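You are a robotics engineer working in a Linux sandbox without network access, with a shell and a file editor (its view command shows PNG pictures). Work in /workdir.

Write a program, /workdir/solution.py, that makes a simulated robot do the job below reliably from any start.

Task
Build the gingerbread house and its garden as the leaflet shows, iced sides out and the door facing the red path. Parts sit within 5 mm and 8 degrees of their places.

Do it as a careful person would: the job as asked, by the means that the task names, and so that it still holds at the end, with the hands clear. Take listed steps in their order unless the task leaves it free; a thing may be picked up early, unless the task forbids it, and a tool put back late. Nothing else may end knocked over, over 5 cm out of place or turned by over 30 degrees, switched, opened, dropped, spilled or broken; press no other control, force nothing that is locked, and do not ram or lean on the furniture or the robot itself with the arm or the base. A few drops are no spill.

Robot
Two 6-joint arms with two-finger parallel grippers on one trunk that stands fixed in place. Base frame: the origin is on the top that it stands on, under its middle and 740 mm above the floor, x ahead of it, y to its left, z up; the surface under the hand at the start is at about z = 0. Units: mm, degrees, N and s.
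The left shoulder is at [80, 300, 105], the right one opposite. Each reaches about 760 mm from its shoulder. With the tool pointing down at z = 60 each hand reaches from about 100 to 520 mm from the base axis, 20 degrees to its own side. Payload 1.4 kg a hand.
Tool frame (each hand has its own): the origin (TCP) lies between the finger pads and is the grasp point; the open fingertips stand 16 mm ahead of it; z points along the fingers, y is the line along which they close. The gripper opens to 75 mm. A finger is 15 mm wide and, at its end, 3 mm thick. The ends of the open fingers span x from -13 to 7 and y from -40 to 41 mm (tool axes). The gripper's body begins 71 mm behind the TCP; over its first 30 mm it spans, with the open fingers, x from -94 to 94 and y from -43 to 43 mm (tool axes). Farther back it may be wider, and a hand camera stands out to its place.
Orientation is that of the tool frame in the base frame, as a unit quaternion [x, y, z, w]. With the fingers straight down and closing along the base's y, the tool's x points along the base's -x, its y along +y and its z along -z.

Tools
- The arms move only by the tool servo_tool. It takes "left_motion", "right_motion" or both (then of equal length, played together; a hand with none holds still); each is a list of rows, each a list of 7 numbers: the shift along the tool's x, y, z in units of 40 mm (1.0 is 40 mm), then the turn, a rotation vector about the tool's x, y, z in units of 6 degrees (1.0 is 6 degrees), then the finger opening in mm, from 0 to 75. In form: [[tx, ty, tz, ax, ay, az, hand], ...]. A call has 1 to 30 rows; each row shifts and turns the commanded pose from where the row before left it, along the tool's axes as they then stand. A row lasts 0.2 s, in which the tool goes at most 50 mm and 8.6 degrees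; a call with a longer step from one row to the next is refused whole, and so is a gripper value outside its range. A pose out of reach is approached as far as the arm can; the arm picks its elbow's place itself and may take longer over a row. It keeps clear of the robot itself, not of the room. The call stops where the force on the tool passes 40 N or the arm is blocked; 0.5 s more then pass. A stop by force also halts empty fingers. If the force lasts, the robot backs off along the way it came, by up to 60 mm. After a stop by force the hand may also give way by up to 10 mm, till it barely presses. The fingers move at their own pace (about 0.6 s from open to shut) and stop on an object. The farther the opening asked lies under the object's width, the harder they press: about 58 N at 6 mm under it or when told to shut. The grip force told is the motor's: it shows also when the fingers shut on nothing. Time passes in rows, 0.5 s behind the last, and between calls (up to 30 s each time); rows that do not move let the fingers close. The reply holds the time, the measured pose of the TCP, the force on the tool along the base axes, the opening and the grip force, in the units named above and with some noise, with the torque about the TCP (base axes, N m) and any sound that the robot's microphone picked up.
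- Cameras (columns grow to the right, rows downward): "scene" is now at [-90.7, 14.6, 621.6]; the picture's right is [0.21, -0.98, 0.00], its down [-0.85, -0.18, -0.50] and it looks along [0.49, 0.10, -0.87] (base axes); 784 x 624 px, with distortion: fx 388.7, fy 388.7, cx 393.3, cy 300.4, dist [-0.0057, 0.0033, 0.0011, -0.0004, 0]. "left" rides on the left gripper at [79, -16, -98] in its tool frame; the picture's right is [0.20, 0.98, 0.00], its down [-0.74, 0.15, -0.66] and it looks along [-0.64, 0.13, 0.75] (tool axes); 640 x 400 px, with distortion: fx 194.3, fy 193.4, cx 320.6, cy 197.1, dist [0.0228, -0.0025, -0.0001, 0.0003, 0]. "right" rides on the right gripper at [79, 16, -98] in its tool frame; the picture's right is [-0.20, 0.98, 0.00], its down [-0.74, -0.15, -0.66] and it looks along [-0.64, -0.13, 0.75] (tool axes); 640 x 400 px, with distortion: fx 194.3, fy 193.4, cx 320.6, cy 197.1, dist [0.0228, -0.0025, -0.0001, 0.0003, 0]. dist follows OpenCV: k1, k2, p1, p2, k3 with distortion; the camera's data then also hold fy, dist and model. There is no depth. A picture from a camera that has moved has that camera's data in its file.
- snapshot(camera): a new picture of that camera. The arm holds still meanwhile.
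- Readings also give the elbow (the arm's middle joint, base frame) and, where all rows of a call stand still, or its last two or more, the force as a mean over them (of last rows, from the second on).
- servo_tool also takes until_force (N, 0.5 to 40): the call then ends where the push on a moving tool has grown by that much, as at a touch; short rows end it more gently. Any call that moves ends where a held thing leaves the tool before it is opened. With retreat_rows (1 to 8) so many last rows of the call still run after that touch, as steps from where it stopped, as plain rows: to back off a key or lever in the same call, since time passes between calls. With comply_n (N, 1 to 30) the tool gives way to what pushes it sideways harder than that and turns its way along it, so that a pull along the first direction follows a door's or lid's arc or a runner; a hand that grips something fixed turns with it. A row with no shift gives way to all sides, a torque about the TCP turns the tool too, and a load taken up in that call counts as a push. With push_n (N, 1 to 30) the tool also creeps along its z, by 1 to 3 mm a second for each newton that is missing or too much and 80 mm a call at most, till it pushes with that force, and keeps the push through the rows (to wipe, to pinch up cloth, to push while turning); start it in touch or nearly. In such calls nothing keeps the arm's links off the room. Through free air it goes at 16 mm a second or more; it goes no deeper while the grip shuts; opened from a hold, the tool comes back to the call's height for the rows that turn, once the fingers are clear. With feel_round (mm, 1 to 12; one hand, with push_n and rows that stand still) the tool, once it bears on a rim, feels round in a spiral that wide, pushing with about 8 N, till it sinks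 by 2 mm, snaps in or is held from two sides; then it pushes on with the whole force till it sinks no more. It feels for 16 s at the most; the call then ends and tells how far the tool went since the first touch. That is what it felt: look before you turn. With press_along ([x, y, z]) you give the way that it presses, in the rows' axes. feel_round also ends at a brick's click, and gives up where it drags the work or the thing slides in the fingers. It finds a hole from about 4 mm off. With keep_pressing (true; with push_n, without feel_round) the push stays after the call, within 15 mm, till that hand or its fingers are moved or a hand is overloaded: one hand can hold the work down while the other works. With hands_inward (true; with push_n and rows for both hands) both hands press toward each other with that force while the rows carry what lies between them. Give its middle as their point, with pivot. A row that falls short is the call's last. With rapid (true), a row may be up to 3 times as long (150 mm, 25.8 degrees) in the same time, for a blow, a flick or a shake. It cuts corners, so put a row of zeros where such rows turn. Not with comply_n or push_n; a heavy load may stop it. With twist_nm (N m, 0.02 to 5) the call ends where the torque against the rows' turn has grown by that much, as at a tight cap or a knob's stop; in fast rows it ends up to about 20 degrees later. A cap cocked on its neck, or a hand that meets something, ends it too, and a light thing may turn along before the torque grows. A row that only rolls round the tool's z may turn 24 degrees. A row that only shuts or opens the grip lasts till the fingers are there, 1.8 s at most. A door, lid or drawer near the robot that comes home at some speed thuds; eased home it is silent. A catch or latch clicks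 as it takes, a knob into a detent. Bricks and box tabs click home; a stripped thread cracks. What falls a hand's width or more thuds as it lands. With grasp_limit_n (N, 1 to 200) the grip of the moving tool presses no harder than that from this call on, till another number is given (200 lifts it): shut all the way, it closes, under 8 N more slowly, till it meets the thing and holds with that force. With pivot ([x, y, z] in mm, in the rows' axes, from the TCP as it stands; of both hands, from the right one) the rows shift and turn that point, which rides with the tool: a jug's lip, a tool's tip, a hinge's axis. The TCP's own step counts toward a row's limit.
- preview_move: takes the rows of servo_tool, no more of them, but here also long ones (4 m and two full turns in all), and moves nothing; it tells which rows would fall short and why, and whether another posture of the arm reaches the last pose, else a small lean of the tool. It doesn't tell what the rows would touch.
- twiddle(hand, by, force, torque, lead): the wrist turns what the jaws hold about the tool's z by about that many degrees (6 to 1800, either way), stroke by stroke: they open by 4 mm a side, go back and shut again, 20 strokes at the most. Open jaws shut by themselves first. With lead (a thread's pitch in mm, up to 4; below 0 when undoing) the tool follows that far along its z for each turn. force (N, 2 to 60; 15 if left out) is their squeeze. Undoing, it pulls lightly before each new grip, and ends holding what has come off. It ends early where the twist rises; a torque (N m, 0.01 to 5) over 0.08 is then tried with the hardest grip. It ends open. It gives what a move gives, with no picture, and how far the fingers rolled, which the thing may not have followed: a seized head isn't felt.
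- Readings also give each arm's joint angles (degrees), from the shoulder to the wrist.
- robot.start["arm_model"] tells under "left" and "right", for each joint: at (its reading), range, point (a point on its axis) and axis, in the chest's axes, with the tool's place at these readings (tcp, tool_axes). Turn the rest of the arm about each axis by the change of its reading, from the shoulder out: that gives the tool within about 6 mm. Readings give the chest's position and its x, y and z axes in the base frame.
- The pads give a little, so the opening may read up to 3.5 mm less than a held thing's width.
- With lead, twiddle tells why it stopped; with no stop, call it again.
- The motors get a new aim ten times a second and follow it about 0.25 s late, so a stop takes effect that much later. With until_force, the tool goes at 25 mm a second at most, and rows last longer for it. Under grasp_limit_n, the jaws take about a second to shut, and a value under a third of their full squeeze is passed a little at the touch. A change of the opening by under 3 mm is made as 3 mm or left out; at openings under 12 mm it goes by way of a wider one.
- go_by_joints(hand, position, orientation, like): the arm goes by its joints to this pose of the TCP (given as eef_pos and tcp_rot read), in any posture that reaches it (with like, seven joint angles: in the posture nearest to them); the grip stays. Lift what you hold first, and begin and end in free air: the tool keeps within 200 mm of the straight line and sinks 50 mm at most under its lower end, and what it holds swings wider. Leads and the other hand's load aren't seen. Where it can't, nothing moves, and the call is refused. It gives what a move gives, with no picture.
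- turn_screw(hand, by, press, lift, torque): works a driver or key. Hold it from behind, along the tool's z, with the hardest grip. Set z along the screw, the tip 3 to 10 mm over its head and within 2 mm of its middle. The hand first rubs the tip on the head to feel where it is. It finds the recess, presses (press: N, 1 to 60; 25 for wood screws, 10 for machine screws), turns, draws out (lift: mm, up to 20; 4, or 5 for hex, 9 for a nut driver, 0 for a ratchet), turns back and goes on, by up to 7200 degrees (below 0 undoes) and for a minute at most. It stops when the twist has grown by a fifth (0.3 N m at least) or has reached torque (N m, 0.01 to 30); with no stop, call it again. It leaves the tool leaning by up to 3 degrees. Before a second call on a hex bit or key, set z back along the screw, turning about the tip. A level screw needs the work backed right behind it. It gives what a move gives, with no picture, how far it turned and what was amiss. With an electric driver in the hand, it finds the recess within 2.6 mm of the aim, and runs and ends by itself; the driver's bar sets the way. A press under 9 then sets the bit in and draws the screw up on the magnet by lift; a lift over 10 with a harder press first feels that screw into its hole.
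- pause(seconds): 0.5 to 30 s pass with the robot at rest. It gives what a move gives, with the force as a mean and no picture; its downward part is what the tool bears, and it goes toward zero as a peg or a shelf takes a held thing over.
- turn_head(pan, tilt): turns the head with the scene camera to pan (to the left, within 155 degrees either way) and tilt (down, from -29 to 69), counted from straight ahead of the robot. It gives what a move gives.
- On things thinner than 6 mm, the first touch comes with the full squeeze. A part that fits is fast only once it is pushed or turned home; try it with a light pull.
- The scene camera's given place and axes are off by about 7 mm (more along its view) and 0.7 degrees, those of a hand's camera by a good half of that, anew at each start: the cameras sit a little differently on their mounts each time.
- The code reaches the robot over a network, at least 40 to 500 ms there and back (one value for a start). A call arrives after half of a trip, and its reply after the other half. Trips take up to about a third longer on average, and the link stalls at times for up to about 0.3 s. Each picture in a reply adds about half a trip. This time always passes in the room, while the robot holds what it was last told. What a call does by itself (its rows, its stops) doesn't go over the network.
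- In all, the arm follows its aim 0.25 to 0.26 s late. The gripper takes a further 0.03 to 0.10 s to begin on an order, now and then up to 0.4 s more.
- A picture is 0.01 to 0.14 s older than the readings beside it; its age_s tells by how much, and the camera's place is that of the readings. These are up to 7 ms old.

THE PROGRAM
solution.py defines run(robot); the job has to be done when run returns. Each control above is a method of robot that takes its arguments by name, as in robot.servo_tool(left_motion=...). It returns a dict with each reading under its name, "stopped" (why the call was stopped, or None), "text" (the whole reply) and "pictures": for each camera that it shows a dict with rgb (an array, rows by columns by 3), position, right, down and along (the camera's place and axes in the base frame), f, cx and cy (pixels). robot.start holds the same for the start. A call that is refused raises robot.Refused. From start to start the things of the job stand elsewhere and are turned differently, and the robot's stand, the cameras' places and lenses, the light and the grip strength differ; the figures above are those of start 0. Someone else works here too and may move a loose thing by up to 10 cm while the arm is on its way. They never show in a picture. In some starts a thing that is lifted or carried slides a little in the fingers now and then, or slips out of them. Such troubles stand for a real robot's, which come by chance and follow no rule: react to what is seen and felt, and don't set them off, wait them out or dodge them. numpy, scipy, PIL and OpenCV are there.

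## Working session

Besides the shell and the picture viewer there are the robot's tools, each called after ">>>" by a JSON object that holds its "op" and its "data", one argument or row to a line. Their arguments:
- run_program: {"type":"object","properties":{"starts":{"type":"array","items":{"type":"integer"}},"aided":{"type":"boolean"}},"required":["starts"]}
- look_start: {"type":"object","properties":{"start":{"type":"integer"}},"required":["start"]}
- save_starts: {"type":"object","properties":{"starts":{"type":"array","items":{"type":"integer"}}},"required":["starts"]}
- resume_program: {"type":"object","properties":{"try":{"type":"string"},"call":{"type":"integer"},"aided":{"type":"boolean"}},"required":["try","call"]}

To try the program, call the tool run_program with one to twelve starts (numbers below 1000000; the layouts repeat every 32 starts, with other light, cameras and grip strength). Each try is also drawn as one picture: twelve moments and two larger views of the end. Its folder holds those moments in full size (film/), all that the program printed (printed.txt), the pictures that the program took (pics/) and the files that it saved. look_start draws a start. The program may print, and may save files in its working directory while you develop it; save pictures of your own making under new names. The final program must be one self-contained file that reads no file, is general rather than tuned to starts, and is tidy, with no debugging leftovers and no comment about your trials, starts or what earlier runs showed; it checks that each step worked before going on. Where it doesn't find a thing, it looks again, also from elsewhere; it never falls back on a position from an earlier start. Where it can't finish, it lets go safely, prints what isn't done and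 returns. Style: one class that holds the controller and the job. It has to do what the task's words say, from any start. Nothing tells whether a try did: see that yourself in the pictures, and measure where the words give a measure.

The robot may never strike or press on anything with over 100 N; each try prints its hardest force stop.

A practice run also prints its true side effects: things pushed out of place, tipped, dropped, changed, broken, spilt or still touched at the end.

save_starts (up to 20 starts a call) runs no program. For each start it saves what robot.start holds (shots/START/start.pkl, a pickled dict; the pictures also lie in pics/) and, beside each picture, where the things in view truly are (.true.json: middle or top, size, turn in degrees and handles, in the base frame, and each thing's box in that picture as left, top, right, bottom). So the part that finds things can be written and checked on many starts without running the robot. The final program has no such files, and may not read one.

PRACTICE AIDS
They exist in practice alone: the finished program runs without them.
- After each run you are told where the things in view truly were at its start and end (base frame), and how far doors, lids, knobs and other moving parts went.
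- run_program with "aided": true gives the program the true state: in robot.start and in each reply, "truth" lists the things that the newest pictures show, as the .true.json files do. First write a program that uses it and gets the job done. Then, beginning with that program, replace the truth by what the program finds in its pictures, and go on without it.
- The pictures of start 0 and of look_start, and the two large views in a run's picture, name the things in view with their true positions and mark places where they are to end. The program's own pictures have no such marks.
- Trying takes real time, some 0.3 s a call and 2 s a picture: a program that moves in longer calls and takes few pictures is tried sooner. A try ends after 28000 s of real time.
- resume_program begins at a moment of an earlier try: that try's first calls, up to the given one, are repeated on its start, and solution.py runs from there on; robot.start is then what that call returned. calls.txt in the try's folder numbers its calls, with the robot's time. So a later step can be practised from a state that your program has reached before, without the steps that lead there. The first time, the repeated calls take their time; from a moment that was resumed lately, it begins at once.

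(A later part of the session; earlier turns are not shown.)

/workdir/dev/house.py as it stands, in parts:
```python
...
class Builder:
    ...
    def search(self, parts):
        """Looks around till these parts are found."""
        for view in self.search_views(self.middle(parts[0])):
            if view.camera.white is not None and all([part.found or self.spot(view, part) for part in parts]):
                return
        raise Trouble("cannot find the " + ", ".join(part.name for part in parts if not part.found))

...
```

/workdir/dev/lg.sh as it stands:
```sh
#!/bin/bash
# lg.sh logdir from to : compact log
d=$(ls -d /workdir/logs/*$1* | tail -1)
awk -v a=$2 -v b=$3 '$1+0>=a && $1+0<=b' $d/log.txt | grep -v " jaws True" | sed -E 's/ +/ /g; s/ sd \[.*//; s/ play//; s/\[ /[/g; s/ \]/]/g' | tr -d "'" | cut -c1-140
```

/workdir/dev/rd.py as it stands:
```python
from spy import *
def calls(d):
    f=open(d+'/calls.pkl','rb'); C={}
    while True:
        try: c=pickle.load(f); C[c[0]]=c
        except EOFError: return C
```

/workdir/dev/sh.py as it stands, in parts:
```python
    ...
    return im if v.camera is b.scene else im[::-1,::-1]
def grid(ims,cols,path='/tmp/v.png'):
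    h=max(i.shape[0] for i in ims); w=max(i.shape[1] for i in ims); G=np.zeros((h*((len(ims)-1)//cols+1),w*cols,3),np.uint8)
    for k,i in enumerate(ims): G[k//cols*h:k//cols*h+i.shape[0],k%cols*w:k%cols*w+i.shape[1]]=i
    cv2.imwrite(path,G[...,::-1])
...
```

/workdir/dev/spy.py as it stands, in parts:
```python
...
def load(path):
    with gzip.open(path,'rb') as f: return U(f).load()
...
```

>>> {"op": "run_program", "data": {
  "starts": [48,49,50,51,52,53,54,55,56,57],
  "aided": true
}}

```text
start 48: the program ran to its end; ended at 2126 s after 1077 calls; force stops 0; side effects: none; picture: runs/037_start48/film.png
truly, at the start (base frame, mm): snow board middle [345.0, 110.0, 9.0], turned -90.0 degrees; front gable middle [393.0, 516.0, 68.0], turned 1.0 degrees; side wall middle [395.0, 390.0, 40.0], turned 1.0 degrees; roof panel middle [230.0, 202.0, 29.0], turned 108.0 degrees; lower tree half middle [457.0, -89.0, 39.0], turned 0.0 degrees; upper tree half middle [457.0, -217.0, 45.0], turned 0.0 degrees; garden fence middle [381.0, -89.0, 27.0], turned 0.0 degrees; back gable middle [394.0, 454.0, 68.0], turned 1.0 degrees; side wall middle [397.0, 326.0, 40.0], turned 1.0 degrees; roof panel middle [215.0, 521.0, 29.0], turned -71.0 degrees; lower tree half middle [457.0, -153.0, 39.0], turned 0.0 degrees; upper tree half middle [457.0, -281.0, 45.0], turned 0.0 degrees; garden fence middle [381.0, -153.0, 27.0], turned 0.0 degrees; gingerbread man middle [381.0, -217.0, 37.0], turned 0.0 degrees; candy stick middle [235.0, -185.0, 26.0], turned -90.0 degrees; red lollipop middle [648.0, -176.0, 8.0], turned -3.0 degrees
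truly, at the end (base frame, mm): snow board middle [345.0, 110.0, 9.0], turned -90.0 degrees; front gable middle [312.0, 110.0, 70.0], turned -90.0 degrees; roof panel middle [375.0, 67.0, 108.0], turned -90.0 degrees; lower tree half middle [294.0, 215.0, 41.0], turned -90.0 degrees; upper tree half middle [293.0, 214.0, 59.0], turned 1.0 degrees; garden fence middle [255.0, 163.0, 29.0], turned -90.0 degrees; back gable middle [433.0, 110.0, 70.0], turned 90.0 degrees; roof panel middle [373.0, 153.0, 108.0], turned -90.0 degrees; lower tree half middle [294.0, 3.0, 41.0], turned 90.0 degrees; upper tree half middle [294.0, 3.0, 59.0], turned 0.0 degrees; garden fence middle [255.0, 58.0, 29.0], turned 90.0 degrees; gingerbread man middle [256.0, 110.0, 39.0], turned 90.0 degrees; candy stick middle [375.0, 110.0, 140.0], turned 0.0 degrees; red lollipop middle [365.0, 218.0, 40.0], turned 90.0 degrees; orange lollipop middle [420.0, 218.0, 40.0], turned 117.0 degrees; yellow gumdrop middle [348.0, -1.0, 21.0], turned 162.0 degrees
LOG /workdir/logs/31205030_14327
The house and its garden are built.
EMPTY [] real 2609

start 49: the program ran to its end; ended at 1780 s after 945 calls; force stops 0; side effects: none; picture: runs/037_start49/film.png
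truly, at the start (base frame, mm): snow board middle [329.0, -218.0, 9.0], turned -90.0 degrees; front gable middle [415.0, 171.0, 68.0], turned 0.0 degrees; side wall middle [415.0, 45.0, 40.0], turned 0.0 degrees; roof panel middle [167.0, -29.0, 27.0], turned -102.0 degrees; lower tree half middle [457.0, -439.0, 39.0], turned 0.0 degrees; upper tree half middle [457.0, -567.0, 45.0], turned 0.0 degrees; garden fence middle [381.0, -439.0, 27.0], turned 0.0 degrees; back gable middle [415.0, 109.0, 68.0], turned 0.0 degrees; side wall middle [415.0, -19.0, 40.0], turned 0.0 degrees; roof panel middle [174.0, 139.0, 28.0], turned -77.0 degrees; lower tree half middle [457.0, -503.0, 39.0], turned 0.0 degrees; upper tree half middle [457.0, -631.0, 45.0], turned 0.0 degrees; garden fence middle [381.0, -503.0, 27.0], turned 0.0 degrees; gingerbread man middle [381.0, -567.0, 37.0], turned 0.0 degrees; candy stick middle [235.0, -535.0, 26.0], turned -90.0 degrees; red lollipop middle [437.0, -684.0, 16.0], turned 19.0 degrees
truly, at the end (base frame, mm): snow board middle [329.0, -218.0, 9.0], turned -90.0 degrees; front gable middle [296.0, -217.0, 70.0], turned -91.0 degrees; side wall middle [357.0, -167.0, 42.0], turned -180.0 degrees; roof panel middle [357.0, -260.0, 108.0], turned -90.0 degrees; lower tree half middle [279.0, -112.0, 41.0], turned 90.0 degrees; upper tree half middle [278.0, -112.0, 59.0], turned 0.0 degrees; garden fence middle [239.0, -167.0, 29.0], turned 90.0 degrees; back gable middle [418.0, -217.0, 70.0], turned 90.0 degrees; roof panel middle [358.0, -174.0, 108.0], turned -90.0 degrees; lower tree half middle [278.0, -324.0, 41.0], turned 90.0 degrees; upper tree half middle [279.0, -324.0, 59.0], turned 1.0 degrees; garden fence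 middle [239.0, -270.0, 29.0], turned 90.0 degrees; gingerbread man middle [240.0, -217.0, 39.0], turned 89.0 degrees; candy stick middle [357.0, -217.0, 140.0], turned 0.0 degrees; red lollipop middle [349.0, -111.0, 40.0], turned -18.0 degrees; orange lollipop middle [404.0, -110.0, 40.0], turned 50.0 degrees
LOG /workdir/logs/31205047_14341
The house and its garden are built.
EMPTY [] real 2271

start 50: the program ran to its end; ended at 2294 s after 979 calls; force stops 0; side effects: none; picture: runs/037_start50/film.png
truly, at the start (base frame, mm): snow board middle [320.0, 124.0, 9.0], turned -91.0 degrees; front gable middle [411.0, 512.0, 68.0], turned -1.0 degrees; side wall middle [409.0, 386.0, 40.0], turned -1.0 degrees; roof panel middle [231.0, 262.0, 31.0], turned 140.0 degrees; lower tree half middle [457.0, -89.0, 39.0], turned 0.0 degrees; upper tree half middle [457.0, -217.0, 45.0], turned 0.0 degrees; garden fence middle [381.0, -89.0, 27.0], turned 0.0 degrees; back gable middle [410.0, 450.0, 68.0], turned -1.0 degrees; side wall middle [408.0, 322.0, 40.0], turned -1.0 degrees; roof panel middle [217.0, 504.0, 29.0], turned -90.0 degrees; lower tree half middle [457.0, -153.0, 39.0], turned 0.0 degrees; upper tree half middle [457.0, -281.0, 45.0], turned 0.0 degrees; garden fence middle [381.0, -153.0, 27.0], turned 0.0 degrees; gingerbread man middle [381.0, -217.0, 37.0], turned 0.0 degrees; candy stick middle [235.0, -185.0, 26.0], turned -90.0 degrees; red lollipop middle [111.0, 36.0, 8.0], turned 150.0 degrees
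truly, at the end (base frame, mm): snow board middle [320.0, 124.0, 9.0], turned -91.0 degrees; front gable middle [287.0, 126.0, 70.0], turned -91.0 degrees; roof panel middle [348.0, 81.0, 108.0], turned 89.0 degrees; lower tree half middle [270.0, 231.0, 41.0], turned -91.0 degrees; upper tree half middle [272.0, 232.0, 59.0], turned -1.0 degrees; garden fence middle [231.0, 179.0, 29.0], turned -91.0 degrees; back gable middle [407.0, 123.0, 70.0], turned 89.0 degrees; side wall middle [347.0, 73.0, 42.0], turned -1.0 degrees; roof panel middle [350.0, 167.0, 108.0], turned -91.0 degrees; lower tree half middle [266.0, 20.0, 41.0], turned 89.0 degrees; upper tree half middle [266.0, 21.0, 59.0], turned -1.0 degrees; garden fence middle [229.0, 73.0, 29.0], turned 89.0 degrees; gingerbread man middle [229.0, 127.0, 39.0], turned 89.0 degrees; candy stick middle [351.0, 124.0, 140.0], turned -1.0 degrees; red lollipop middle [342.0, 232.0, 40.0], turned -53.0 degrees; orange lollipop middle [396.0, 231.0, 40.0], turned 129.0 degrees
LOG /workdir/logs/31205006_14275
The house and its garden are built.
EMPTY [] real 2623

start 51: the program ran to its end; ended at 2388 s after 1139 calls; force stops 0; side effects: none; picture: runs/037_start51/film.png
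truly, at the start (base frame, mm): snow board middle [343.0, 163.0, 9.0], turned -91.0 degrees; front gable middle [413.0, 588.0, 68.0], turned 1.0 degrees; side wall middle [416.0, 462.0, 40.0], turned 1.0 degrees; roof panel middle [183.0, 165.0, 22.0], turned -15.0 degrees; lower tree half middle [457.0, -39.0, 39.0], turned 0.0 degrees; upper tree half middle [457.0, -167.0, 45.0], turned 0.0 degrees; garden fence middle [381.0, -39.0, 27.0], turned 0.0 degrees; back gable middle [415.0, 526.0, 68.0], turned 1.0 degrees; side wall middle [417.0, 398.0, 40.0], turned 1.0 degrees; roof panel middle [224.0, 562.0, 29.0], turned -100.0 degrees; lower tree half middle [457.0, -103.0, 39.0], turned 0.0 degrees; upper tree half middle [457.0, -231.0, 45.0], turned 0.0 degrees; garden fence middle [381.0, -103.0, 27.0], turned 0.0 degrees; gingerbread man middle [381.0, -167.0, 37.0], turned 0.0 degrees; candy stick middle [235.0, -135.0, 26.0], turned -90.0 degrees; red lollipop middle [604.0, -123.0, 8.0], turned -22.0 degrees
truly, at the end (base frame, mm): snow board middle [343.0, 163.0, 9.0], turned -91.0 degrees; front gable middle [310.0, 164.0, 70.0], turned -91.0 degrees; roof panel middle [370.0, 120.0, 108.0], turned -91.0 degrees; lower tree half middle [292.0, 269.0, 41.0], turned -91.0 degrees; upper tree half middle [292.0, 269.0, 59.0], turned -1.0 degrees; garden fence middle [253.0, 217.0, 29.0], turned -91.0 degrees; back gable middle [431.0, 161.0, 70.0], turned 89.0 degrees; roof panel middle [371.0, 205.0, 108.0], turned -91.0 degrees; lower tree half middle [290.0, 59.0, 41.0], turned 89.0 degrees; upper tree half middle [289.0, 59.0, 59.0], turned -1.0 degrees; garden fence middle [252.0, 112.0, 29.0], turned 89.0 degrees; gingerbread man middle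 [253.0, 165.0, 39.0], turned 88.0 degrees; candy stick middle [371.0, 163.0, 140.0], turned -1.0 degrees; red lollipop middle [365.0, 270.0, 40.0], turned 163.0 degrees; orange lollipop middle [420.0, 269.0, 40.0], turned 19.0 degrees; yellow gumdrop middle [344.0, 53.0, 21.0], turned 137.0 degrees
LOG /workdir/logs/31205027_14310
The house and its garden are built.
EMPTY [] real 2853

start 52: the program ran to its end; ended at 2161 s after 1038 calls; force stops 0; side effects: none; picture: runs/037_start52/film.png
truly, at the start (base frame, mm): snow board middle [340.0, 161.0, 9.0], turned -90.0 degrees; front gable middle [424.0, 551.0, 68.0], turned 0.0 degrees; side wall middle [425.0, 424.0, 40.0], turned 0.0 degrees; roof panel middle [285.0, 289.0, 31.0], turned -166.0 degrees; lower tree half middle [457.0, -39.0, 39.0], turned 0.0 degrees; upper tree half middle [457.0, -167.0, 45.0], turned 0.0 degrees; garden fence middle [381.0, -39.0, 27.0], turned 0.0 degrees; back gable middle [425.0, 488.0, 68.0], turned 0.0 degrees; side wall middle [425.0, 360.0, 40.0], turned 0.0 degrees; roof panel middle [220.0, 597.0, 26.0], turned -108.0 degrees; lower tree half middle [457.0, -103.0, 39.0], turned 0.0 degrees; upper tree half middle [457.0, -231.0, 45.0], turned 0.0 degrees; garden fence middle [381.0, -103.0, 27.0], turned 0.0 degrees; gingerbread man middle [381.0, -167.0, 37.0], turned 0.0 degrees; candy stick middle [235.0, -135.0, 26.0], turned -90.0 degrees; red lollipop middle [458.0, -353.0, 8.0], turned -165.0 degrees
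truly, at the end (base frame, mm): snow board middle [340.0, 161.0, 9.0], turned -90.0 degrees; front gable middle [308.0, 161.0, 70.0], turned -90.0 degrees; roof panel middle [368.0, 119.0, 108.0], turned 90.0 degrees; lower tree half middle [289.0, 267.0, 41.0], turned -90.0 degrees; upper tree half middle [290.0, 266.0, 59.0], turned 0.0 degrees; garden fence middle [251.0, 213.0, 29.0], turned -90.0 degrees; back gable middle [428.0, 162.0, 70.0], turned 90.0 degrees; side wall middle [368.0, 109.0, 42.0], turned 0.0 degrees; roof panel middle [369.0, 205.0, 108.0], turned 90.0 degrees; lower tree half middle [288.0, 56.0, 41.0], turned 90.0 degrees; upper tree half middle [289.0, 56.0, 59.0], turned 0.0 degrees; garden fence middle [250.0, 108.0, 29.0], turned 90.0 degrees; gingerbread man middle [251.0, 161.0, 39.0], turned 90.0 degrees; candy stick middle [368.0, 162.0, 140.0], turned 0.0 degrees; red lollipop middle [361.0, 268.0, 40.0], turned 36.0 degrees; orange lollipop middle [415.0, 269.0, 40.0], turned -6.0 degrees
LOG /workdir/logs/31205008_14291
The house and its garden are built.
EMPTY [] real 2596

start 53: the program ran to its end; ended at 2177 s after 1084 calls; force stops 0; side effects: none; picture: runs/037_start53/film.png
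truly, at the start (base frame, mm): snow board middle [345.0, 160.0, 9.0], turned -90.0 degrees; front gable middle [423.0, 546.0, 68.0], turned 2.0 degrees; side wall middle [427.0, 420.0, 40.0], turned 2.0 degrees; roof panel middle [199.0, 109.0, 25.0], turned -63.0 degrees; lower tree half middle [457.0, -39.0, 39.0], turned 0.0 degrees; upper tree half middle [457.0, -167.0, 45.0], turned 0.0 degrees; garden fence middle [381.0, -39.0, 27.0], turned 0.0 degrees; back gable middle [425.0, 484.0, 68.0], turned 2.0 degrees; side wall middle [428.0, 356.0, 40.0], turned 2.0 degrees; roof panel middle [184.0, 469.0, 27.0], turned -173.0 degrees; lower tree half middle [457.0, -103.0, 39.0], turned 0.0 degrees; upper tree half middle [457.0, -231.0, 45.0], turned 0.0 degrees; garden fence middle [381.0, -103.0, 27.0], turned 0.0 degrees; gingerbread man middle [381.0, -167.0, 37.0], turned 0.0 degrees; candy stick middle [235.0, -135.0, 26.0], turned -90.0 degrees; red lollipop middle [494.0, -329.0, 8.0], turned -82.0 degrees
truly, at the end (base frame, mm): snow board middle [345.0, 160.0, 9.0], turned -90.0 degrees; front gable middle [312.0, 161.0, 70.0], turned -90.0 degrees; side wall middle [372.0, 211.0, 42.0], turned 180.0 degrees; roof panel middle [373.0, 118.0, 108.0], turned 90.0 degrees; lower tree half middle [294.0, 265.0, 41.0], turned -90.0 degrees; upper tree half middle [294.0, 265.0, 59.0], turned 0.0 degrees; garden fence middle [255.0, 212.0, 29.0], turned -90.0 degrees; back gable middle [433.0, 161.0, 70.0], turned 90.0 degrees; roof panel middle [374.0, 204.0, 108.0], turned 90.0 degrees; lower tree half middle [293.0, 55.0, 41.0], turned 90.0 degrees; upper tree half middle [292.0, 55.0, 59.0], turned -1.0 degrees; garden fence middle [255.0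, 107.0, 29.0], turned 90.0 degrees; gingerbread man middle [256.0, 161.0, 39.0], turned 90.0 degrees; candy stick middle [374.0, 161.0, 140.0], turned 0.0 degrees; red lollipop middle [366.0, 266.0, 40.0], turned 114.0 degrees; orange lollipop middle [421.0, 268.0, 40.0], turned 95.0 degrees
LOG /workdir/logs/31205004_14267
The house and its garden are built.
EMPTY [] real 2603

start 54: the program ran to its end; ended at 2359 s after 991 calls; force stops 0; side effects: none; picture: runs/037_start54/film.png
truly, at the start (base frame, mm): snow board middle [325.0, -210.0, 9.0], turned -92.0 degrees; front gable middle [422.0, 177.0, 68.0], turned -2.0 degrees; side wall middle [418.0, 50.0, 40.0], turned -2.0 degrees; roof panel middle [201.0, -27.0, 29.0], turned -179.0 degrees; lower tree half middle [457.0, -439.0, 39.0], turned 0.0 degrees; upper tree half middle [457.0, -567.0, 45.0], turned 0.0 degrees; garden fence middle [381.0, -439.0, 27.0], turned 0.0 degrees; back gable middle [420.0, 114.0, 68.0], turned -2.0 degrees; side wall middle [416.0, -14.0, 40.0], turned -2.0 degrees; roof panel middle [179.0, 181.0, 27.0], turned -162.0 degrees; lower tree half middle [457.0, -503.0, 39.0], turned 0.0 degrees; upper tree half middle [457.0, -631.0, 45.0], turned 0.0 degrees; garden fence middle [381.0, -503.0, 27.0], turned 0.0 degrees; gingerbread man middle [381.0, -567.0, 37.0], turned 0.0 degrees; candy stick middle [235.0, -535.0, 26.0], turned -90.0 degrees; red lollipop middle [636.0, -496.0, 8.0], turned 44.0 degrees
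truly, at the end (base frame, mm): snow board middle [325.0, -210.0, 9.0], turned -92.0 degrees; front gable middle [292.0, -208.0, 70.0], turned -92.0 degrees; side wall middle [355.0, -159.0, 42.0], turned 179.0 degrees; roof panel middle [352.0, -253.0, 108.0], turned -92.0 degrees; lower tree half middle [276.0, -102.0, 41.0], turned 88.0 degrees; upper tree half middle [276.0, -101.0, 59.0], turned -2.0 degrees; garden fence middle [237.0, -154.0, 29.0], turned 89.0 degrees; back gable middle [412.0, -212.0, 70.0], turned 88.0 degrees; roof panel middle [353.0, -167.0, 108.0], turned -92.0 degrees; lower tree half middle [270.0, -313.0, 41.0], turned 88.0 degrees; upper tree half middle [271.0, -313.0, 59.0], turned -2.0 degrees; garden fence middle [233.0, -259.0, 29.0], turned 88.0 degrees; gingerbread man middle [235.0, -206.0, 39.0], turned 88.0 degrees; candy stick middle [353.0, -210.0, 140.0], turned -2.0 degrees; red lollipop middle [349.0, -103.0, 40.0], turned 47.0 degrees; orange lollipop middle [403.0, -104.0, 40.0], turned 94.0 degrees
LOG /workdir/logs/31205006_14283
The house and its garden are built.
EMPTY [] real 2782

start 55: the program ran to its end; ended at 2014 s after 951 calls; force stops 0; side effects: none; picture: runs/037_start55/film.png
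truly, at the start (base frame, mm): snow board middle [345.0, 160.0, 9.0], turned -90.0 degrees; front gable middle [399.0, 556.0, 68.0], turned -1.0 degrees; side wall middle [396.0, 429.0, 40.0], turned -1.0 degrees; roof panel middle [204.0, 560.0, 29.0], turned 167.0 degrees; lower tree half middle [457.0, -39.0, 39.0], turned 0.0 degrees; upper tree half middle [457.0, -167.0, 45.0], turned 0.0 degrees; garden fence middle [381.0, -39.0, 27.0], turned 0.0 degrees; back gable middle [398.0, 493.0, 68.0], turned -1.0 degrees; side wall middle [395.0, 365.0, 40.0], turned -1.0 degrees; roof panel middle [221.0, 226.0, 27.0], turned -155.0 degrees; lower tree half middle [457.0, -103.0, 39.0], turned 0.0 degrees; upper tree half middle [457.0, -231.0, 45.0], turned 0.0 degrees; garden fence middle [381.0, -103.0, 27.0], turned 0.0 degrees; gingerbread man middle [381.0, -167.0, 37.0], turned 0.0 degrees; candy stick middle [235.0, -135.0, 26.0], turned -90.0 degrees; red lollipop middle [268.0, -351.0, 8.0], turned -53.0 degrees
truly, at the end (base frame, mm): snow board middle [345.0, 160.0, 9.0], turned -90.0 degrees; front gable middle [312.0, 160.0, 70.0], turned -90.0 degrees; roof panel middle [372.0, 203.0, 108.0], turned 90.0 degrees; lower tree half middle [294.0, 266.0, 41.0], turned -90.0 degrees; upper tree half middle [294.0, 267.0, 59.0], turned 0.0 degrees; garden fence middle [255.0, 213.0, 29.0], turned -90.0 degrees; back gable middle [432.0, 160.0, 70.0], turned 90.0 degrees; side wall middle [373.0, 108.0, 42.0], turned 0.0 degrees; roof panel middle [374.0, 117.0, 108.0], turned 90.0 degrees; lower tree half middle [294.0, 54.0, 41.0], turned 90.0 degrees; upper tree half middle [294.0, 54.0, 59.0], turned 0.0 degrees; garden fence middle [255.0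, 108.0, 29.0], turned 90.0 degrees; gingerbread man middle [255.0, 160.0, 39.0], turned 90.0 degrees; candy stick middle [373.0, 160.0, 140.0], turned 0.0 degrees; red lollipop middle [365.0, 268.0, 40.0], turned -7.0 degrees; orange lollipop middle [420.0, 268.0, 40.0], turned 6.0 degrees
LOG /workdir/logs/31205047_14345
The house and its garden are built.
EMPTY [] real 2369

start 56: the program ran to its end; ended at 2072 s after 1097 calls; force stops 0; side effects: none; picture: runs/037_start56/film.png
truly, at the start (base frame, mm): snow board middle [329.0, 187.0, 9.0], turned -87.0 degrees; front gable middle [396.0, 580.0, 68.0], turned 3.0 degrees; side wall middle [402.0, 453.0, 40.0], turned 3.0 degrees; roof panel middle [269.0, 376.0, 30.0], turned 168.0 degrees; lower tree half middle [457.0, -39.0, 39.0], turned 0.0 degrees; upper tree half middle [457.0, -167.0, 45.0], turned 0.0 degrees; garden fence middle [381.0, -39.0, 27.0], turned 0.0 degrees; back gable middle [399.0, 517.0, 68.0], turned 3.0 degrees; side wall middle [405.0, 389.0, 40.0], turned 3.0 degrees; roof panel middle [238.0, 568.0, 29.0], turned 138.0 degrees; lower tree half middle [457.0, -103.0, 39.0], turned 0.0 degrees; upper tree half middle [457.0, -231.0, 45.0], turned 0.0 degrees; garden fence middle [381.0, -103.0, 27.0], turned 0.0 degrees; gingerbread man middle [381.0, -167.0, 37.0], turned 0.0 degrees; candy stick middle [235.0, -135.0, 26.0], turned -90.0 degrees; red lollipop middle [577.0, -100.0, 8.0], turned -46.0 degrees
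truly, at the end (base frame, mm): snow board middle [329.0, 187.0, 9.0], turned -87.0 degrees; front gable middle [296.0, 186.0, 70.0], turned -87.0 degrees; roof panel middle [360.0, 146.0, 108.0], turned -87.0 degrees; lower tree half middle [273.0, 289.0, 41.0], turned -87.0 degrees; upper tree half middle [274.0, 289.0, 59.0], turned 2.0 degrees; garden fence middle [236.0, 235.0, 29.0], turned -87.0 degrees; back gable middle [417.0, 192.0, 70.0], turned 93.0 degrees; roof panel middle [354.0, 232.0, 108.0], turned 93.0 degrees; lower tree half middle [282.0, 79.0, 41.0], turned 93.0 degrees; upper tree half middle [282.0, 81.0, 59.0], turned 3.0 degrees; garden fence middle [241.0, 130.0, 29.0], turned 93.0 degrees; gingerbread man middle [240.0, 184.0, 39.0], turned 93.0 degrees; candy stick middle [358.0, 189.0, 140.0], turned 3.0 degrees; red lollipop middle [344.0, 295.0, 40.0], turned 16.0 degrees; orange lollipop middle [399.0, 299.0, 40.0], turned -64.0 degrees; yellow gumdrop middle [337.0, 77.0, 21.0], turned -130.0 degrees
LOG /workdir/logs/31205031_14325
The house and its garden are built.
EMPTY [] real 2572

start 57: the program ran to its end; ended at 1732 s after 906 calls; force stops 0; side effects: none; picture: runs/037_start57/film.png
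truly, at the start (base frame, mm): snow board middle [344.0, -148.0, 9.0], turned -88.0 degrees; front gable middle [423.0, 255.0, 68.0], turned -2.0 degrees; side wall middle [418.0, 128.0, 40.0], turned -2.0 degrees; roof panel middle [230.0, -167.0, 29.0], turned 29.0 degrees; lower tree half middle [457.0, -339.0, 39.0], turned 0.0 degrees; upper tree half middle [457.0, -467.0, 45.0], turned 0.0 degrees; garden fence middle [381.0, -339.0, 27.0], turned 0.0 degrees; back gable middle [420.0, 192.0, 68.0], turned -2.0 degrees; side wall middle [415.0, 64.0, 40.0], turned -2.0 degrees; roof panel middle [226.0, 221.0, 29.0], turned 26.0 degrees; lower tree half middle [457.0, -403.0, 39.0], turned 0.0 degrees; upper tree half middle [457.0, -531.0, 45.0], turned 0.0 degrees; garden fence middle [381.0, -403.0, 27.0], turned 0.0 degrees; gingerbread man middle [381.0, -467.0, 37.0], turned 0.0 degrees; candy stick middle [235.0, -435.0, 26.0], turned -90.0 degrees; red lollipop middle [492.0, -633.0, 8.0], turned 8.0 degrees
truly, at the end (base frame, mm): snow board middle [344.0, -148.0, 9.0], turned -88.0 degrees; front gable middle [311.0, -149.0, 70.0], turned -88.0 degrees; roof panel middle [373.0, -189.0, 108.0], turned -88.0 degrees; lower tree half middle [289.0, -44.0, 41.0], turned 92.0 degrees; upper tree half middle [288.0, -45.0, 59.0], turned 2.0 degrees; garden fence middle [253.0, -99.0, 29.0], turned 92.0 degrees; back gable middle [432.0, -144.0, 70.0], turned 92.0 degrees; roof panel middle [370.0, -104.0, 108.0], turned 92.0 degrees; lower tree half middle [295.0, -256.0, 41.0], turned 92.0 degrees; upper tree half middle [296.0, -257.0, 59.0], turned 2.0 degrees; garden fence middle [256.0, -203.0, 29.0], turned 91.0 degrees; gingerbread man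 middle [255.0, -151.0, 39.0], turned 92.0 degrees; candy stick middle [371.0, -147.0, 140.0], turned 2.0 degrees; red lollipop middle [361.0, -40.0, 40.0], turned 24.0 degrees; orange lollipop middle [416.0, -38.0, 40.0], turned 103.0 degrees; yellow gumdrop middle [349.0, -258.0, 21.0], turned 78.0 degrees
LOG /workdir/logs/31205025_14302
The house and its garden are built.
EMPTY [] real 2147
```

```bash
cd /workdir/dev; export OMP_NUM_THREADS=1; python fin.py 14327 14341 14275 14310 14291 14267 14283 14345 14325 14302 2>&1 | cut -c1-260; for l in 14327 14341 14275 14310 14291 14267 14283 14345 14325 14302; do echo "== $l"; grep -h "TROUBLE\|RAKE\|HEMMED\|gone\|TURNED" ../logs/*_$l/log.txt | cut -c1-120; done
```

```text
14327 1077 green gumdrop:?; purple gumdrop:?; yellow gumdrop:?
14341 945 
14275 979 green gumdrop:?; purple gumdrop:?; yellow gumdrop:?; candy stick [ 2  1 -2] t0 y0; right upper tree half [-1  3  0] t0 y0
14310 1139 green gumdrop:?; purple gumdrop:?; yellow gumdrop:?
14291 1038 green gumdrop:?; purple gumdrop:?; yellow gumdrop:?
14267 1084 green gumdrop:?; purple gumdrop:?; yellow gumdrop:?
14283 991 purple gumdrop:?; left roof panel [-2  2  0] t0 y0
14345 951 green gumdrop:?; purple gumdrop:?; yellow gumdrop:?
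14325 1097 green gumdrop:?; purple gumdrop:?; yellow gumdrop:?; left upper tree half [ 2 -2  0] t0 y-1; right upper tree half [-1  3  0] t0 y0
14302 906 **left wall [   0 -104    0] t0 y0; green gumdrop:?; purple gumdrop:?
== 14327
495 t975 TURNED
== 14341
347 t674 TURNED
373 t726 TURNED
== 14275
462 t1086 TURNED
654 t1517 TROUBLE the right arm fell short
== 14310
394 t853 TURNED
414 t888 TURNED
== 14291
737 t1520 TURNED
== 14267
350 t694 RAKE orange lollipop left 16 cost 26
648 t1301 TROUBLE the yellow gumdrop is not where it was seen
== 14283
== 14345
== 14325
224 t415 TROUBLE the front gable slipped out of the left hand
246 t453 TROUBLE the front gable slipped out of the left hand
265 t492 TROUBLE the fingers missed the front gable
380 t712 TURNED
494 t943 TURNED
== 14302
290 t557 TURNED
668 t1296 TROUBLE the candy stick has moved
```

```bash
cd /workdir/dev; ./lg.sh 14275 640 660 | cut -c1-190; echo; grep -h "MOVE\|PUT\|TROUBLE\|plan" ../logs/*_14275/log.txt | sed -n 1,200p | cut -c1-110 | awk '$1>330 && $1<720'
```

```text
 640 travel reaches left 31 at [94.6 111.5 75.6] lag [2.3 0.4 2.8] F [1.4 0. 0.9] w 37.0 f0 
 641 found roof left [91.8 130.6 14.4]
 643 travel reaches left 17 at [62.5 121.5 106.2] lag [-0. 0.6 2.1] F [-2.3 0.6 2.4] w 37.0 f0 
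 644 see left roof True [n358 q0.77 e125 b-0,0, n358 q0.77 e130 b-0,0] d [-0.8 -4.2 0.1 -0.7 -0.1 0.5]
 646 travel reaches left 19 at [121.2 101.3 78.1] lag [-1.2 3.8 -2.] F [-2.3 2.5 -1.8] w 37.0 f0 
 647 see left roof True [n297 q0.84 e129 b-0,0, n297 q0.84 e130 b-0,-0] d [0.5 1.2 0.2 0.4 -0.1 0.1]
647 t1494 plan roof right cost 8.9 spare 16 0.1s
 649 travel park left 30 at [233.3 532.2 237.2] lag [-2.2 -3.3 -0.] F [-1.4 -2.8 -3.6] w 37.0 f0 
 652 settle travel right 43 at [91.9 129.2 57.3] lag [-0.6 -1.6 3.5] F [0.2 -2.8 -0.9] w 38.2 f0 
 653 see right roof True [n350 q0.74 e114 b-0,0, n350 q0.76 e122 b-1,0] d [2.6 0.4 0.8 0.2 -0.4 -0.1]
 654 settle glide right 13 at [92.3 131.5 30.4] lag [0. 0. 0.] F [0.3 -3.7 -0.1] w 38.2 f0 
654 t1517 TROUBLE the right arm fell short
655 t1517 MOVE roof [93. 131.7 13.3]
 658 travel park right 38 at [218.8 -535.7 234.5] lag [1. 2.9 -0.] F [3.1 -3.3 4.5] w 38.2 f0 

352 t813 PUT orange lollipop > orange lollipop [ 0.6  0.8 -0.9 -0.8  0.8  0.1]
353 t813 MOVE red lollipop [95.9 36.   5.7]
365 t841 plan red lollipop left cost 25.2 spare 16 37.3s
422 t995 PUT red lollipop > red lollipop [-2.1 -6.3  0.   7.4 -2.3  0.3]
432 t1010 MOVE red lollipop [325.6 222.4  41.3]
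432 t1010 plan red lollipop left cost 3.8 spare 16 1.7s
491 t1153 PUT red lollipop > red lollipop [ 0.8  0.3 -0.4 -0.6  1.4 -0.3]
504 t1177 MOVE green gumdrop [ 285.  -222.4   30.5]
504 t1177 plan green gumdrop right cost 7.9 spare 16 0.7s
530 t1238 PUT green gumdrop > green gumdrop [ 0.1  1.  -0.5  0.2 -5.7 -0.3]
531 t1238 MOVE purple gumdrop [ 286.5 -158.2   30.5]
531 t1238 plan purple gumdrop right cost 7.7 spare 16 0.8s
557 t1298 PUT purple gumdrop > purple gumdrop [-1.   0.2 -0.4 -3.7  4.2  0.2]
558 t1298 MOVE yellow gumdrop [ 287.7 -307.6   27.4]
567 t1321 plan yellow gumdrop right cost 7.4 spare 16 1.0s
592 t1376 PUT yellow gumdrop > yellow gumdrop [-1.   0.3 -0.5 -1.7  0.6  0. ]
593 t1376 MOVE roof [207.4 498.7  29.2]
604 t1398 plan roof left cost 8.1 spare 16 0.1s
636 t1470 PUT roof > left roof panel [ 0.1  0.1 -0.   0.7 -0.2 -0. ]
637 t1470 MOVE roof [ 91.7 130.5  14.5]
647 t1494 plan roof right cost 8.9 spare 16 0.1s
654 t1517 TROUBLE the right arm fell short
655 t1517 MOVE roof [ 93.  131.7  13.3]
662 t1537 plan roof right cost 11.8 spare 16 0.1s
703 t1632 PUT roof > right roof panel [-0.6  0.3  0.1 -0.   0.  -0.2]
704 t1632 MOVE candy stick [ 215.3 -186.8   26.4]
704 t1632 plan candy stick left cost 6.8 spare 16 0.1s
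```

```bash
cd /workdir; ls runs/037_start50/ runs/037_start50/film | head -40; cat dev/fin.py
```

```text
runs/037_start50/:
calls.txt
film
film.png
pics
printed.txt
solution.py

runs/037_start50/film:
00_0s.png
01_97s.png
02_168s.png
03_381s.png
04_584s.png
05_814s.png
06_1066s.png
07_1378s.png
08_1598s.png
09_1831s.png
10_2034s.png
11_2294s.png
# fin.py logid... : last true poses (aided runs) against the seats, in the true board's frame
from rd import *
import glob
NAMES={'wall':'side wall','roof':'roof panel','lower tree':'lower tree half','upper tree':'upper tree half','fence':'garden fence','man':'gingerbread man'}
def expected():
    out=[]
    for s in leaflet_seats(None):
        sh=SHAPES[s.form]; c=apply(s.pose,(sh.low+sh.high)/2)[0]+[0,0,18]; out.append((s.name,NAMES.get(s.form,s.form),c,s))
    return out
def judge(things,board):
    B=shift(*board['centre'][:2],0)@spin('z',board['yaw']+90); res=[]
    for name,form,c,seat in expected():
        cand=[t for t in things if t['name']==form]
        if not cand: res.append((name,None)); continue
        P=apply(inverse(B),np.array([t['centre'] for t in cand],float))+[.9,0,0]
        near=np.flatnonzero(length(P-c)<25); k=near[-1] if len(near) else np.argmin(length(P-c)); t=cand[k]
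        res.append((name,P[k]-c,t))
    return res
def show(res,board):
    line=[]
    for r in res:
        if r[1] is None: line.append(r[0]+':?'); continue
        n,d,t=r; tilt=t['tilt']; tilt=abs(tilt-45) if 'roof' in n else tilt
        yaw=(t['yaw']-board['yaw']+45)%90-45 if not any(k in n for k in('lolli','gumdrop')) else 0
        if length(d)>2.6 or tilt>3 or abs(yaw)>3: line.append('%s%s %s t%d y%d'%('**' if length(d)>5 or tilt>8 or abs(yaw)>8 else '',n,np.round(d).astype(int),tilt,yaw))
    return '; '.join(line)
if __name__=='__main__':
  for k in sys.argv[1:]:
    d=sorted(glob.glob('/workdir/logs/*%s*'%k))[-1]; C=calls(d)
    last=max([int(l.split()[0]) for l in open(d+'/log.txt') if ' PUT ' in l or 'TROUBLE' in l] or [0])
    def tr(c):
        t=c[3].get('truth') or []; return t['things'] if isinstance(t,dict) else t
    things=[t for n in sorted(C) if n>last-12 for t in tr(C[n])]
    board=[t for t in things if t['name']=='snow board'][-1]
    print(k,len(C),show(judge(things,board),board))
```

View /workdir/runs/037_start53/film.png

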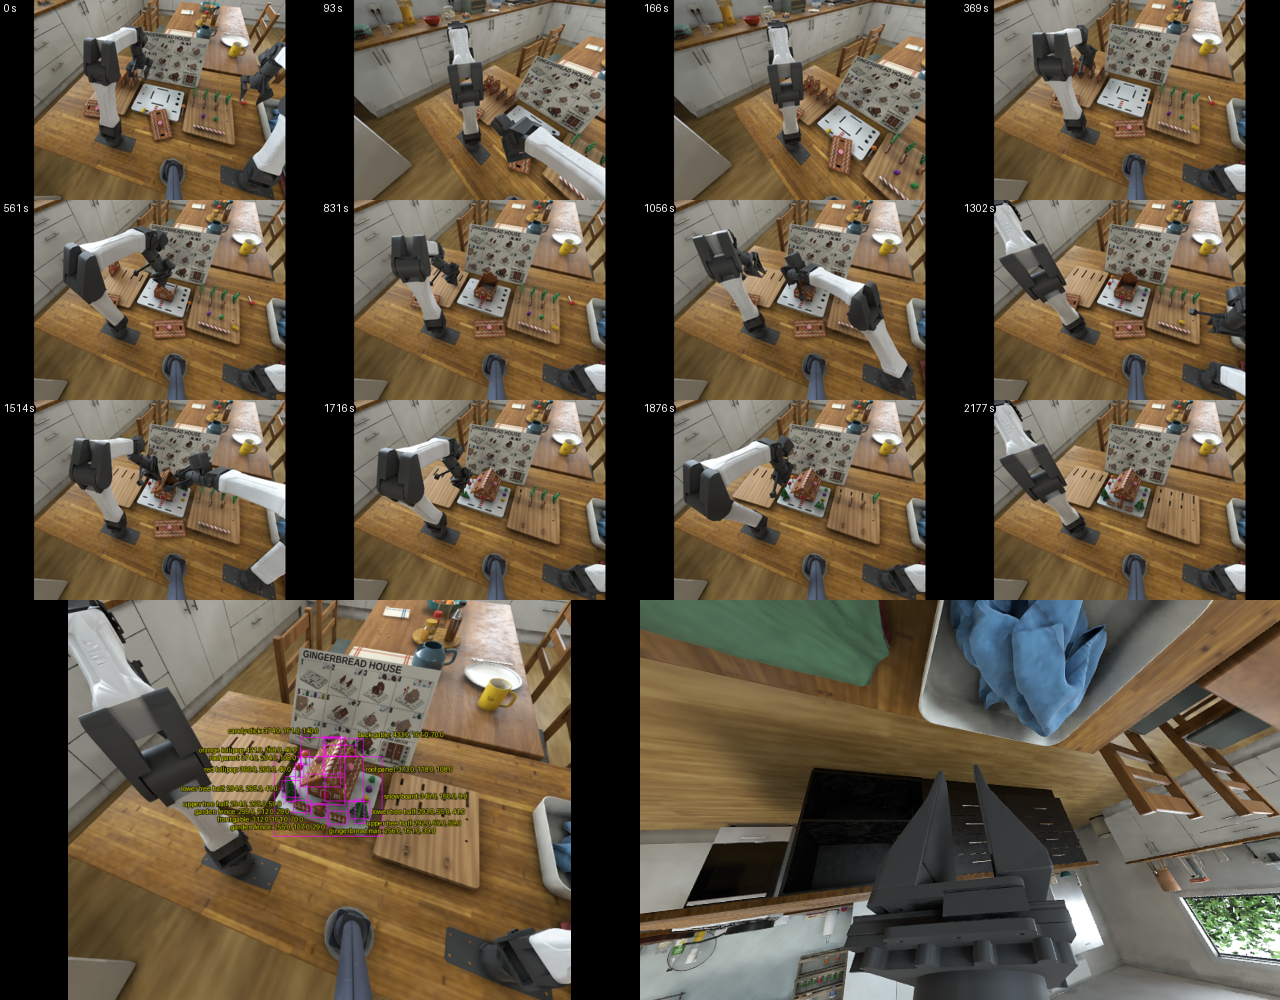

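```bash
cd /workdir; ls runs/037_start53/pics | tail -6; ls runs/037_start53/pics | wc -l; f=$(ls runs/037_start53/pics/*right*.json | tail -1); cat $f | head -c 700; echo; tail -3 runs/037_start53/calls.txt | cut -c1-200; python -c "
from PIL import Image; print(Image.open('runs/037_start53/film/11_2177s.png').size)"
```

```text
992_right.json
992_right.png
996_right.json
996_right.png
999_right.json
999_right.png
760
{"position": [160.7, 76.5, 224.9], "right": [0.1135, 0.9824, 0.1488], "down": [0.2761, -0.1751, 0.9451], "along": [0.9544, -0.0662, -0.2911], "f": 194.3, "cx": 320.6, "cy": 197.1, "fy": 193.4, "dist": [0.0228, -0.0025, -0.0001, 0.0003, 0], "model": "radial", "age_s": 0.054}
1082 2170.5 s snapshot
1083 2171.0 s preview_move
1084 2176.5 s servo_tool
(640, 400)
```

```bash
cd /workdir/dev; cat > gum.py <<'E'
# gum.py run [start:x,y,yaw ...] : latest close-up of the gumdrops and of the lollipops for each start of a run
import sys,glob,json,re,numpy as np,cv2
run=sys.argv[1]; given={int(a.split(':')[0]):[float(v) for v in a.split(':')[1].split(',')] for a in sys.argv[2:]}
def board(s):
    if s in given: return given[s]
    for f in glob.glob('/workdir/shots/%d/**/*.true.json'%(s%32),recursive=True):
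        for t in json.load(open(f))['things']:
            if t['name']=='snow board': return t['centre'][:2]+[t['yaw']]
tiles=[]
for d in sorted(glob.glob('/workdir/runs/%s_start*'%run)):
    s=int(d.split('start')[1]); x,y,yaw=board(s); a=np.radians(yaw+90); R=np.array([[np.cos(a),-np.sin(a)],[np.sin(a),np.cos(a)]])
    F=sorted(glob.glob(d+'/pics/*.json'),key=lambda f:int(re.search(r'/(\d+)_',f[len(d):])[1]))
    P=np.array([[*(R@[u,-110]+[x,y]),26] for u in (84,44,4)]); best=None
    for k,f in enumerate(F):
        if 'true' in f: continue
        c=json.load(open(f)); M=np.array([c['right'],c['down'],c['along']]); L=(P-c['position'])@M.T
        if L[:,2].min()<30: continue
        px=L[:,:2]/L[:,2:]*c['f']+[c['cx'],c['cy']]; side=(R.T@(np.array(c['position'][:2])-[x,y]))
        if px.min()<30 or px[:,0].max()>610 or px[:,1].max()>370 or side[1]>-90 or side[0]<-60 and c['position'][2]<200: continue
        score=np.linalg.norm(px[0]-px[2])-(len(F)-k)*0.8
        if best is None or score>best[0]: best=(score,f,px,len(F)-k)
    if best is None: print(s,'none'); continue
    _,f,px,back=best; im=cv2.imread(f[:-5]+'.png'); m=px.mean(0); r=max(np.linalg.norm(px[0]-px[2])*0.95,30)
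    t=cv2.warpAffine(im,np.array([[150/r,0,150-m[0]*150/r],[0,150/r,150-m[1]*150/r]]),(300,300),flags=cv2.INTER_CUBIC)
    cv2.putText(t,'%d (-%d)'%(s,back),(4,18),0,.6,(255,255,0),2); tiles.append(t)
tiles+=[np.zeros((300,300,3),np.uint8)]*(-len(tiles)%5)
cv2.imwrite('/tmp/v.png',np.vstack([np.hstack(tiles[k:k+5]) for k in range(0,len(tiles),5)]))
E
python gum.py 037
```

```text
(no output)
```

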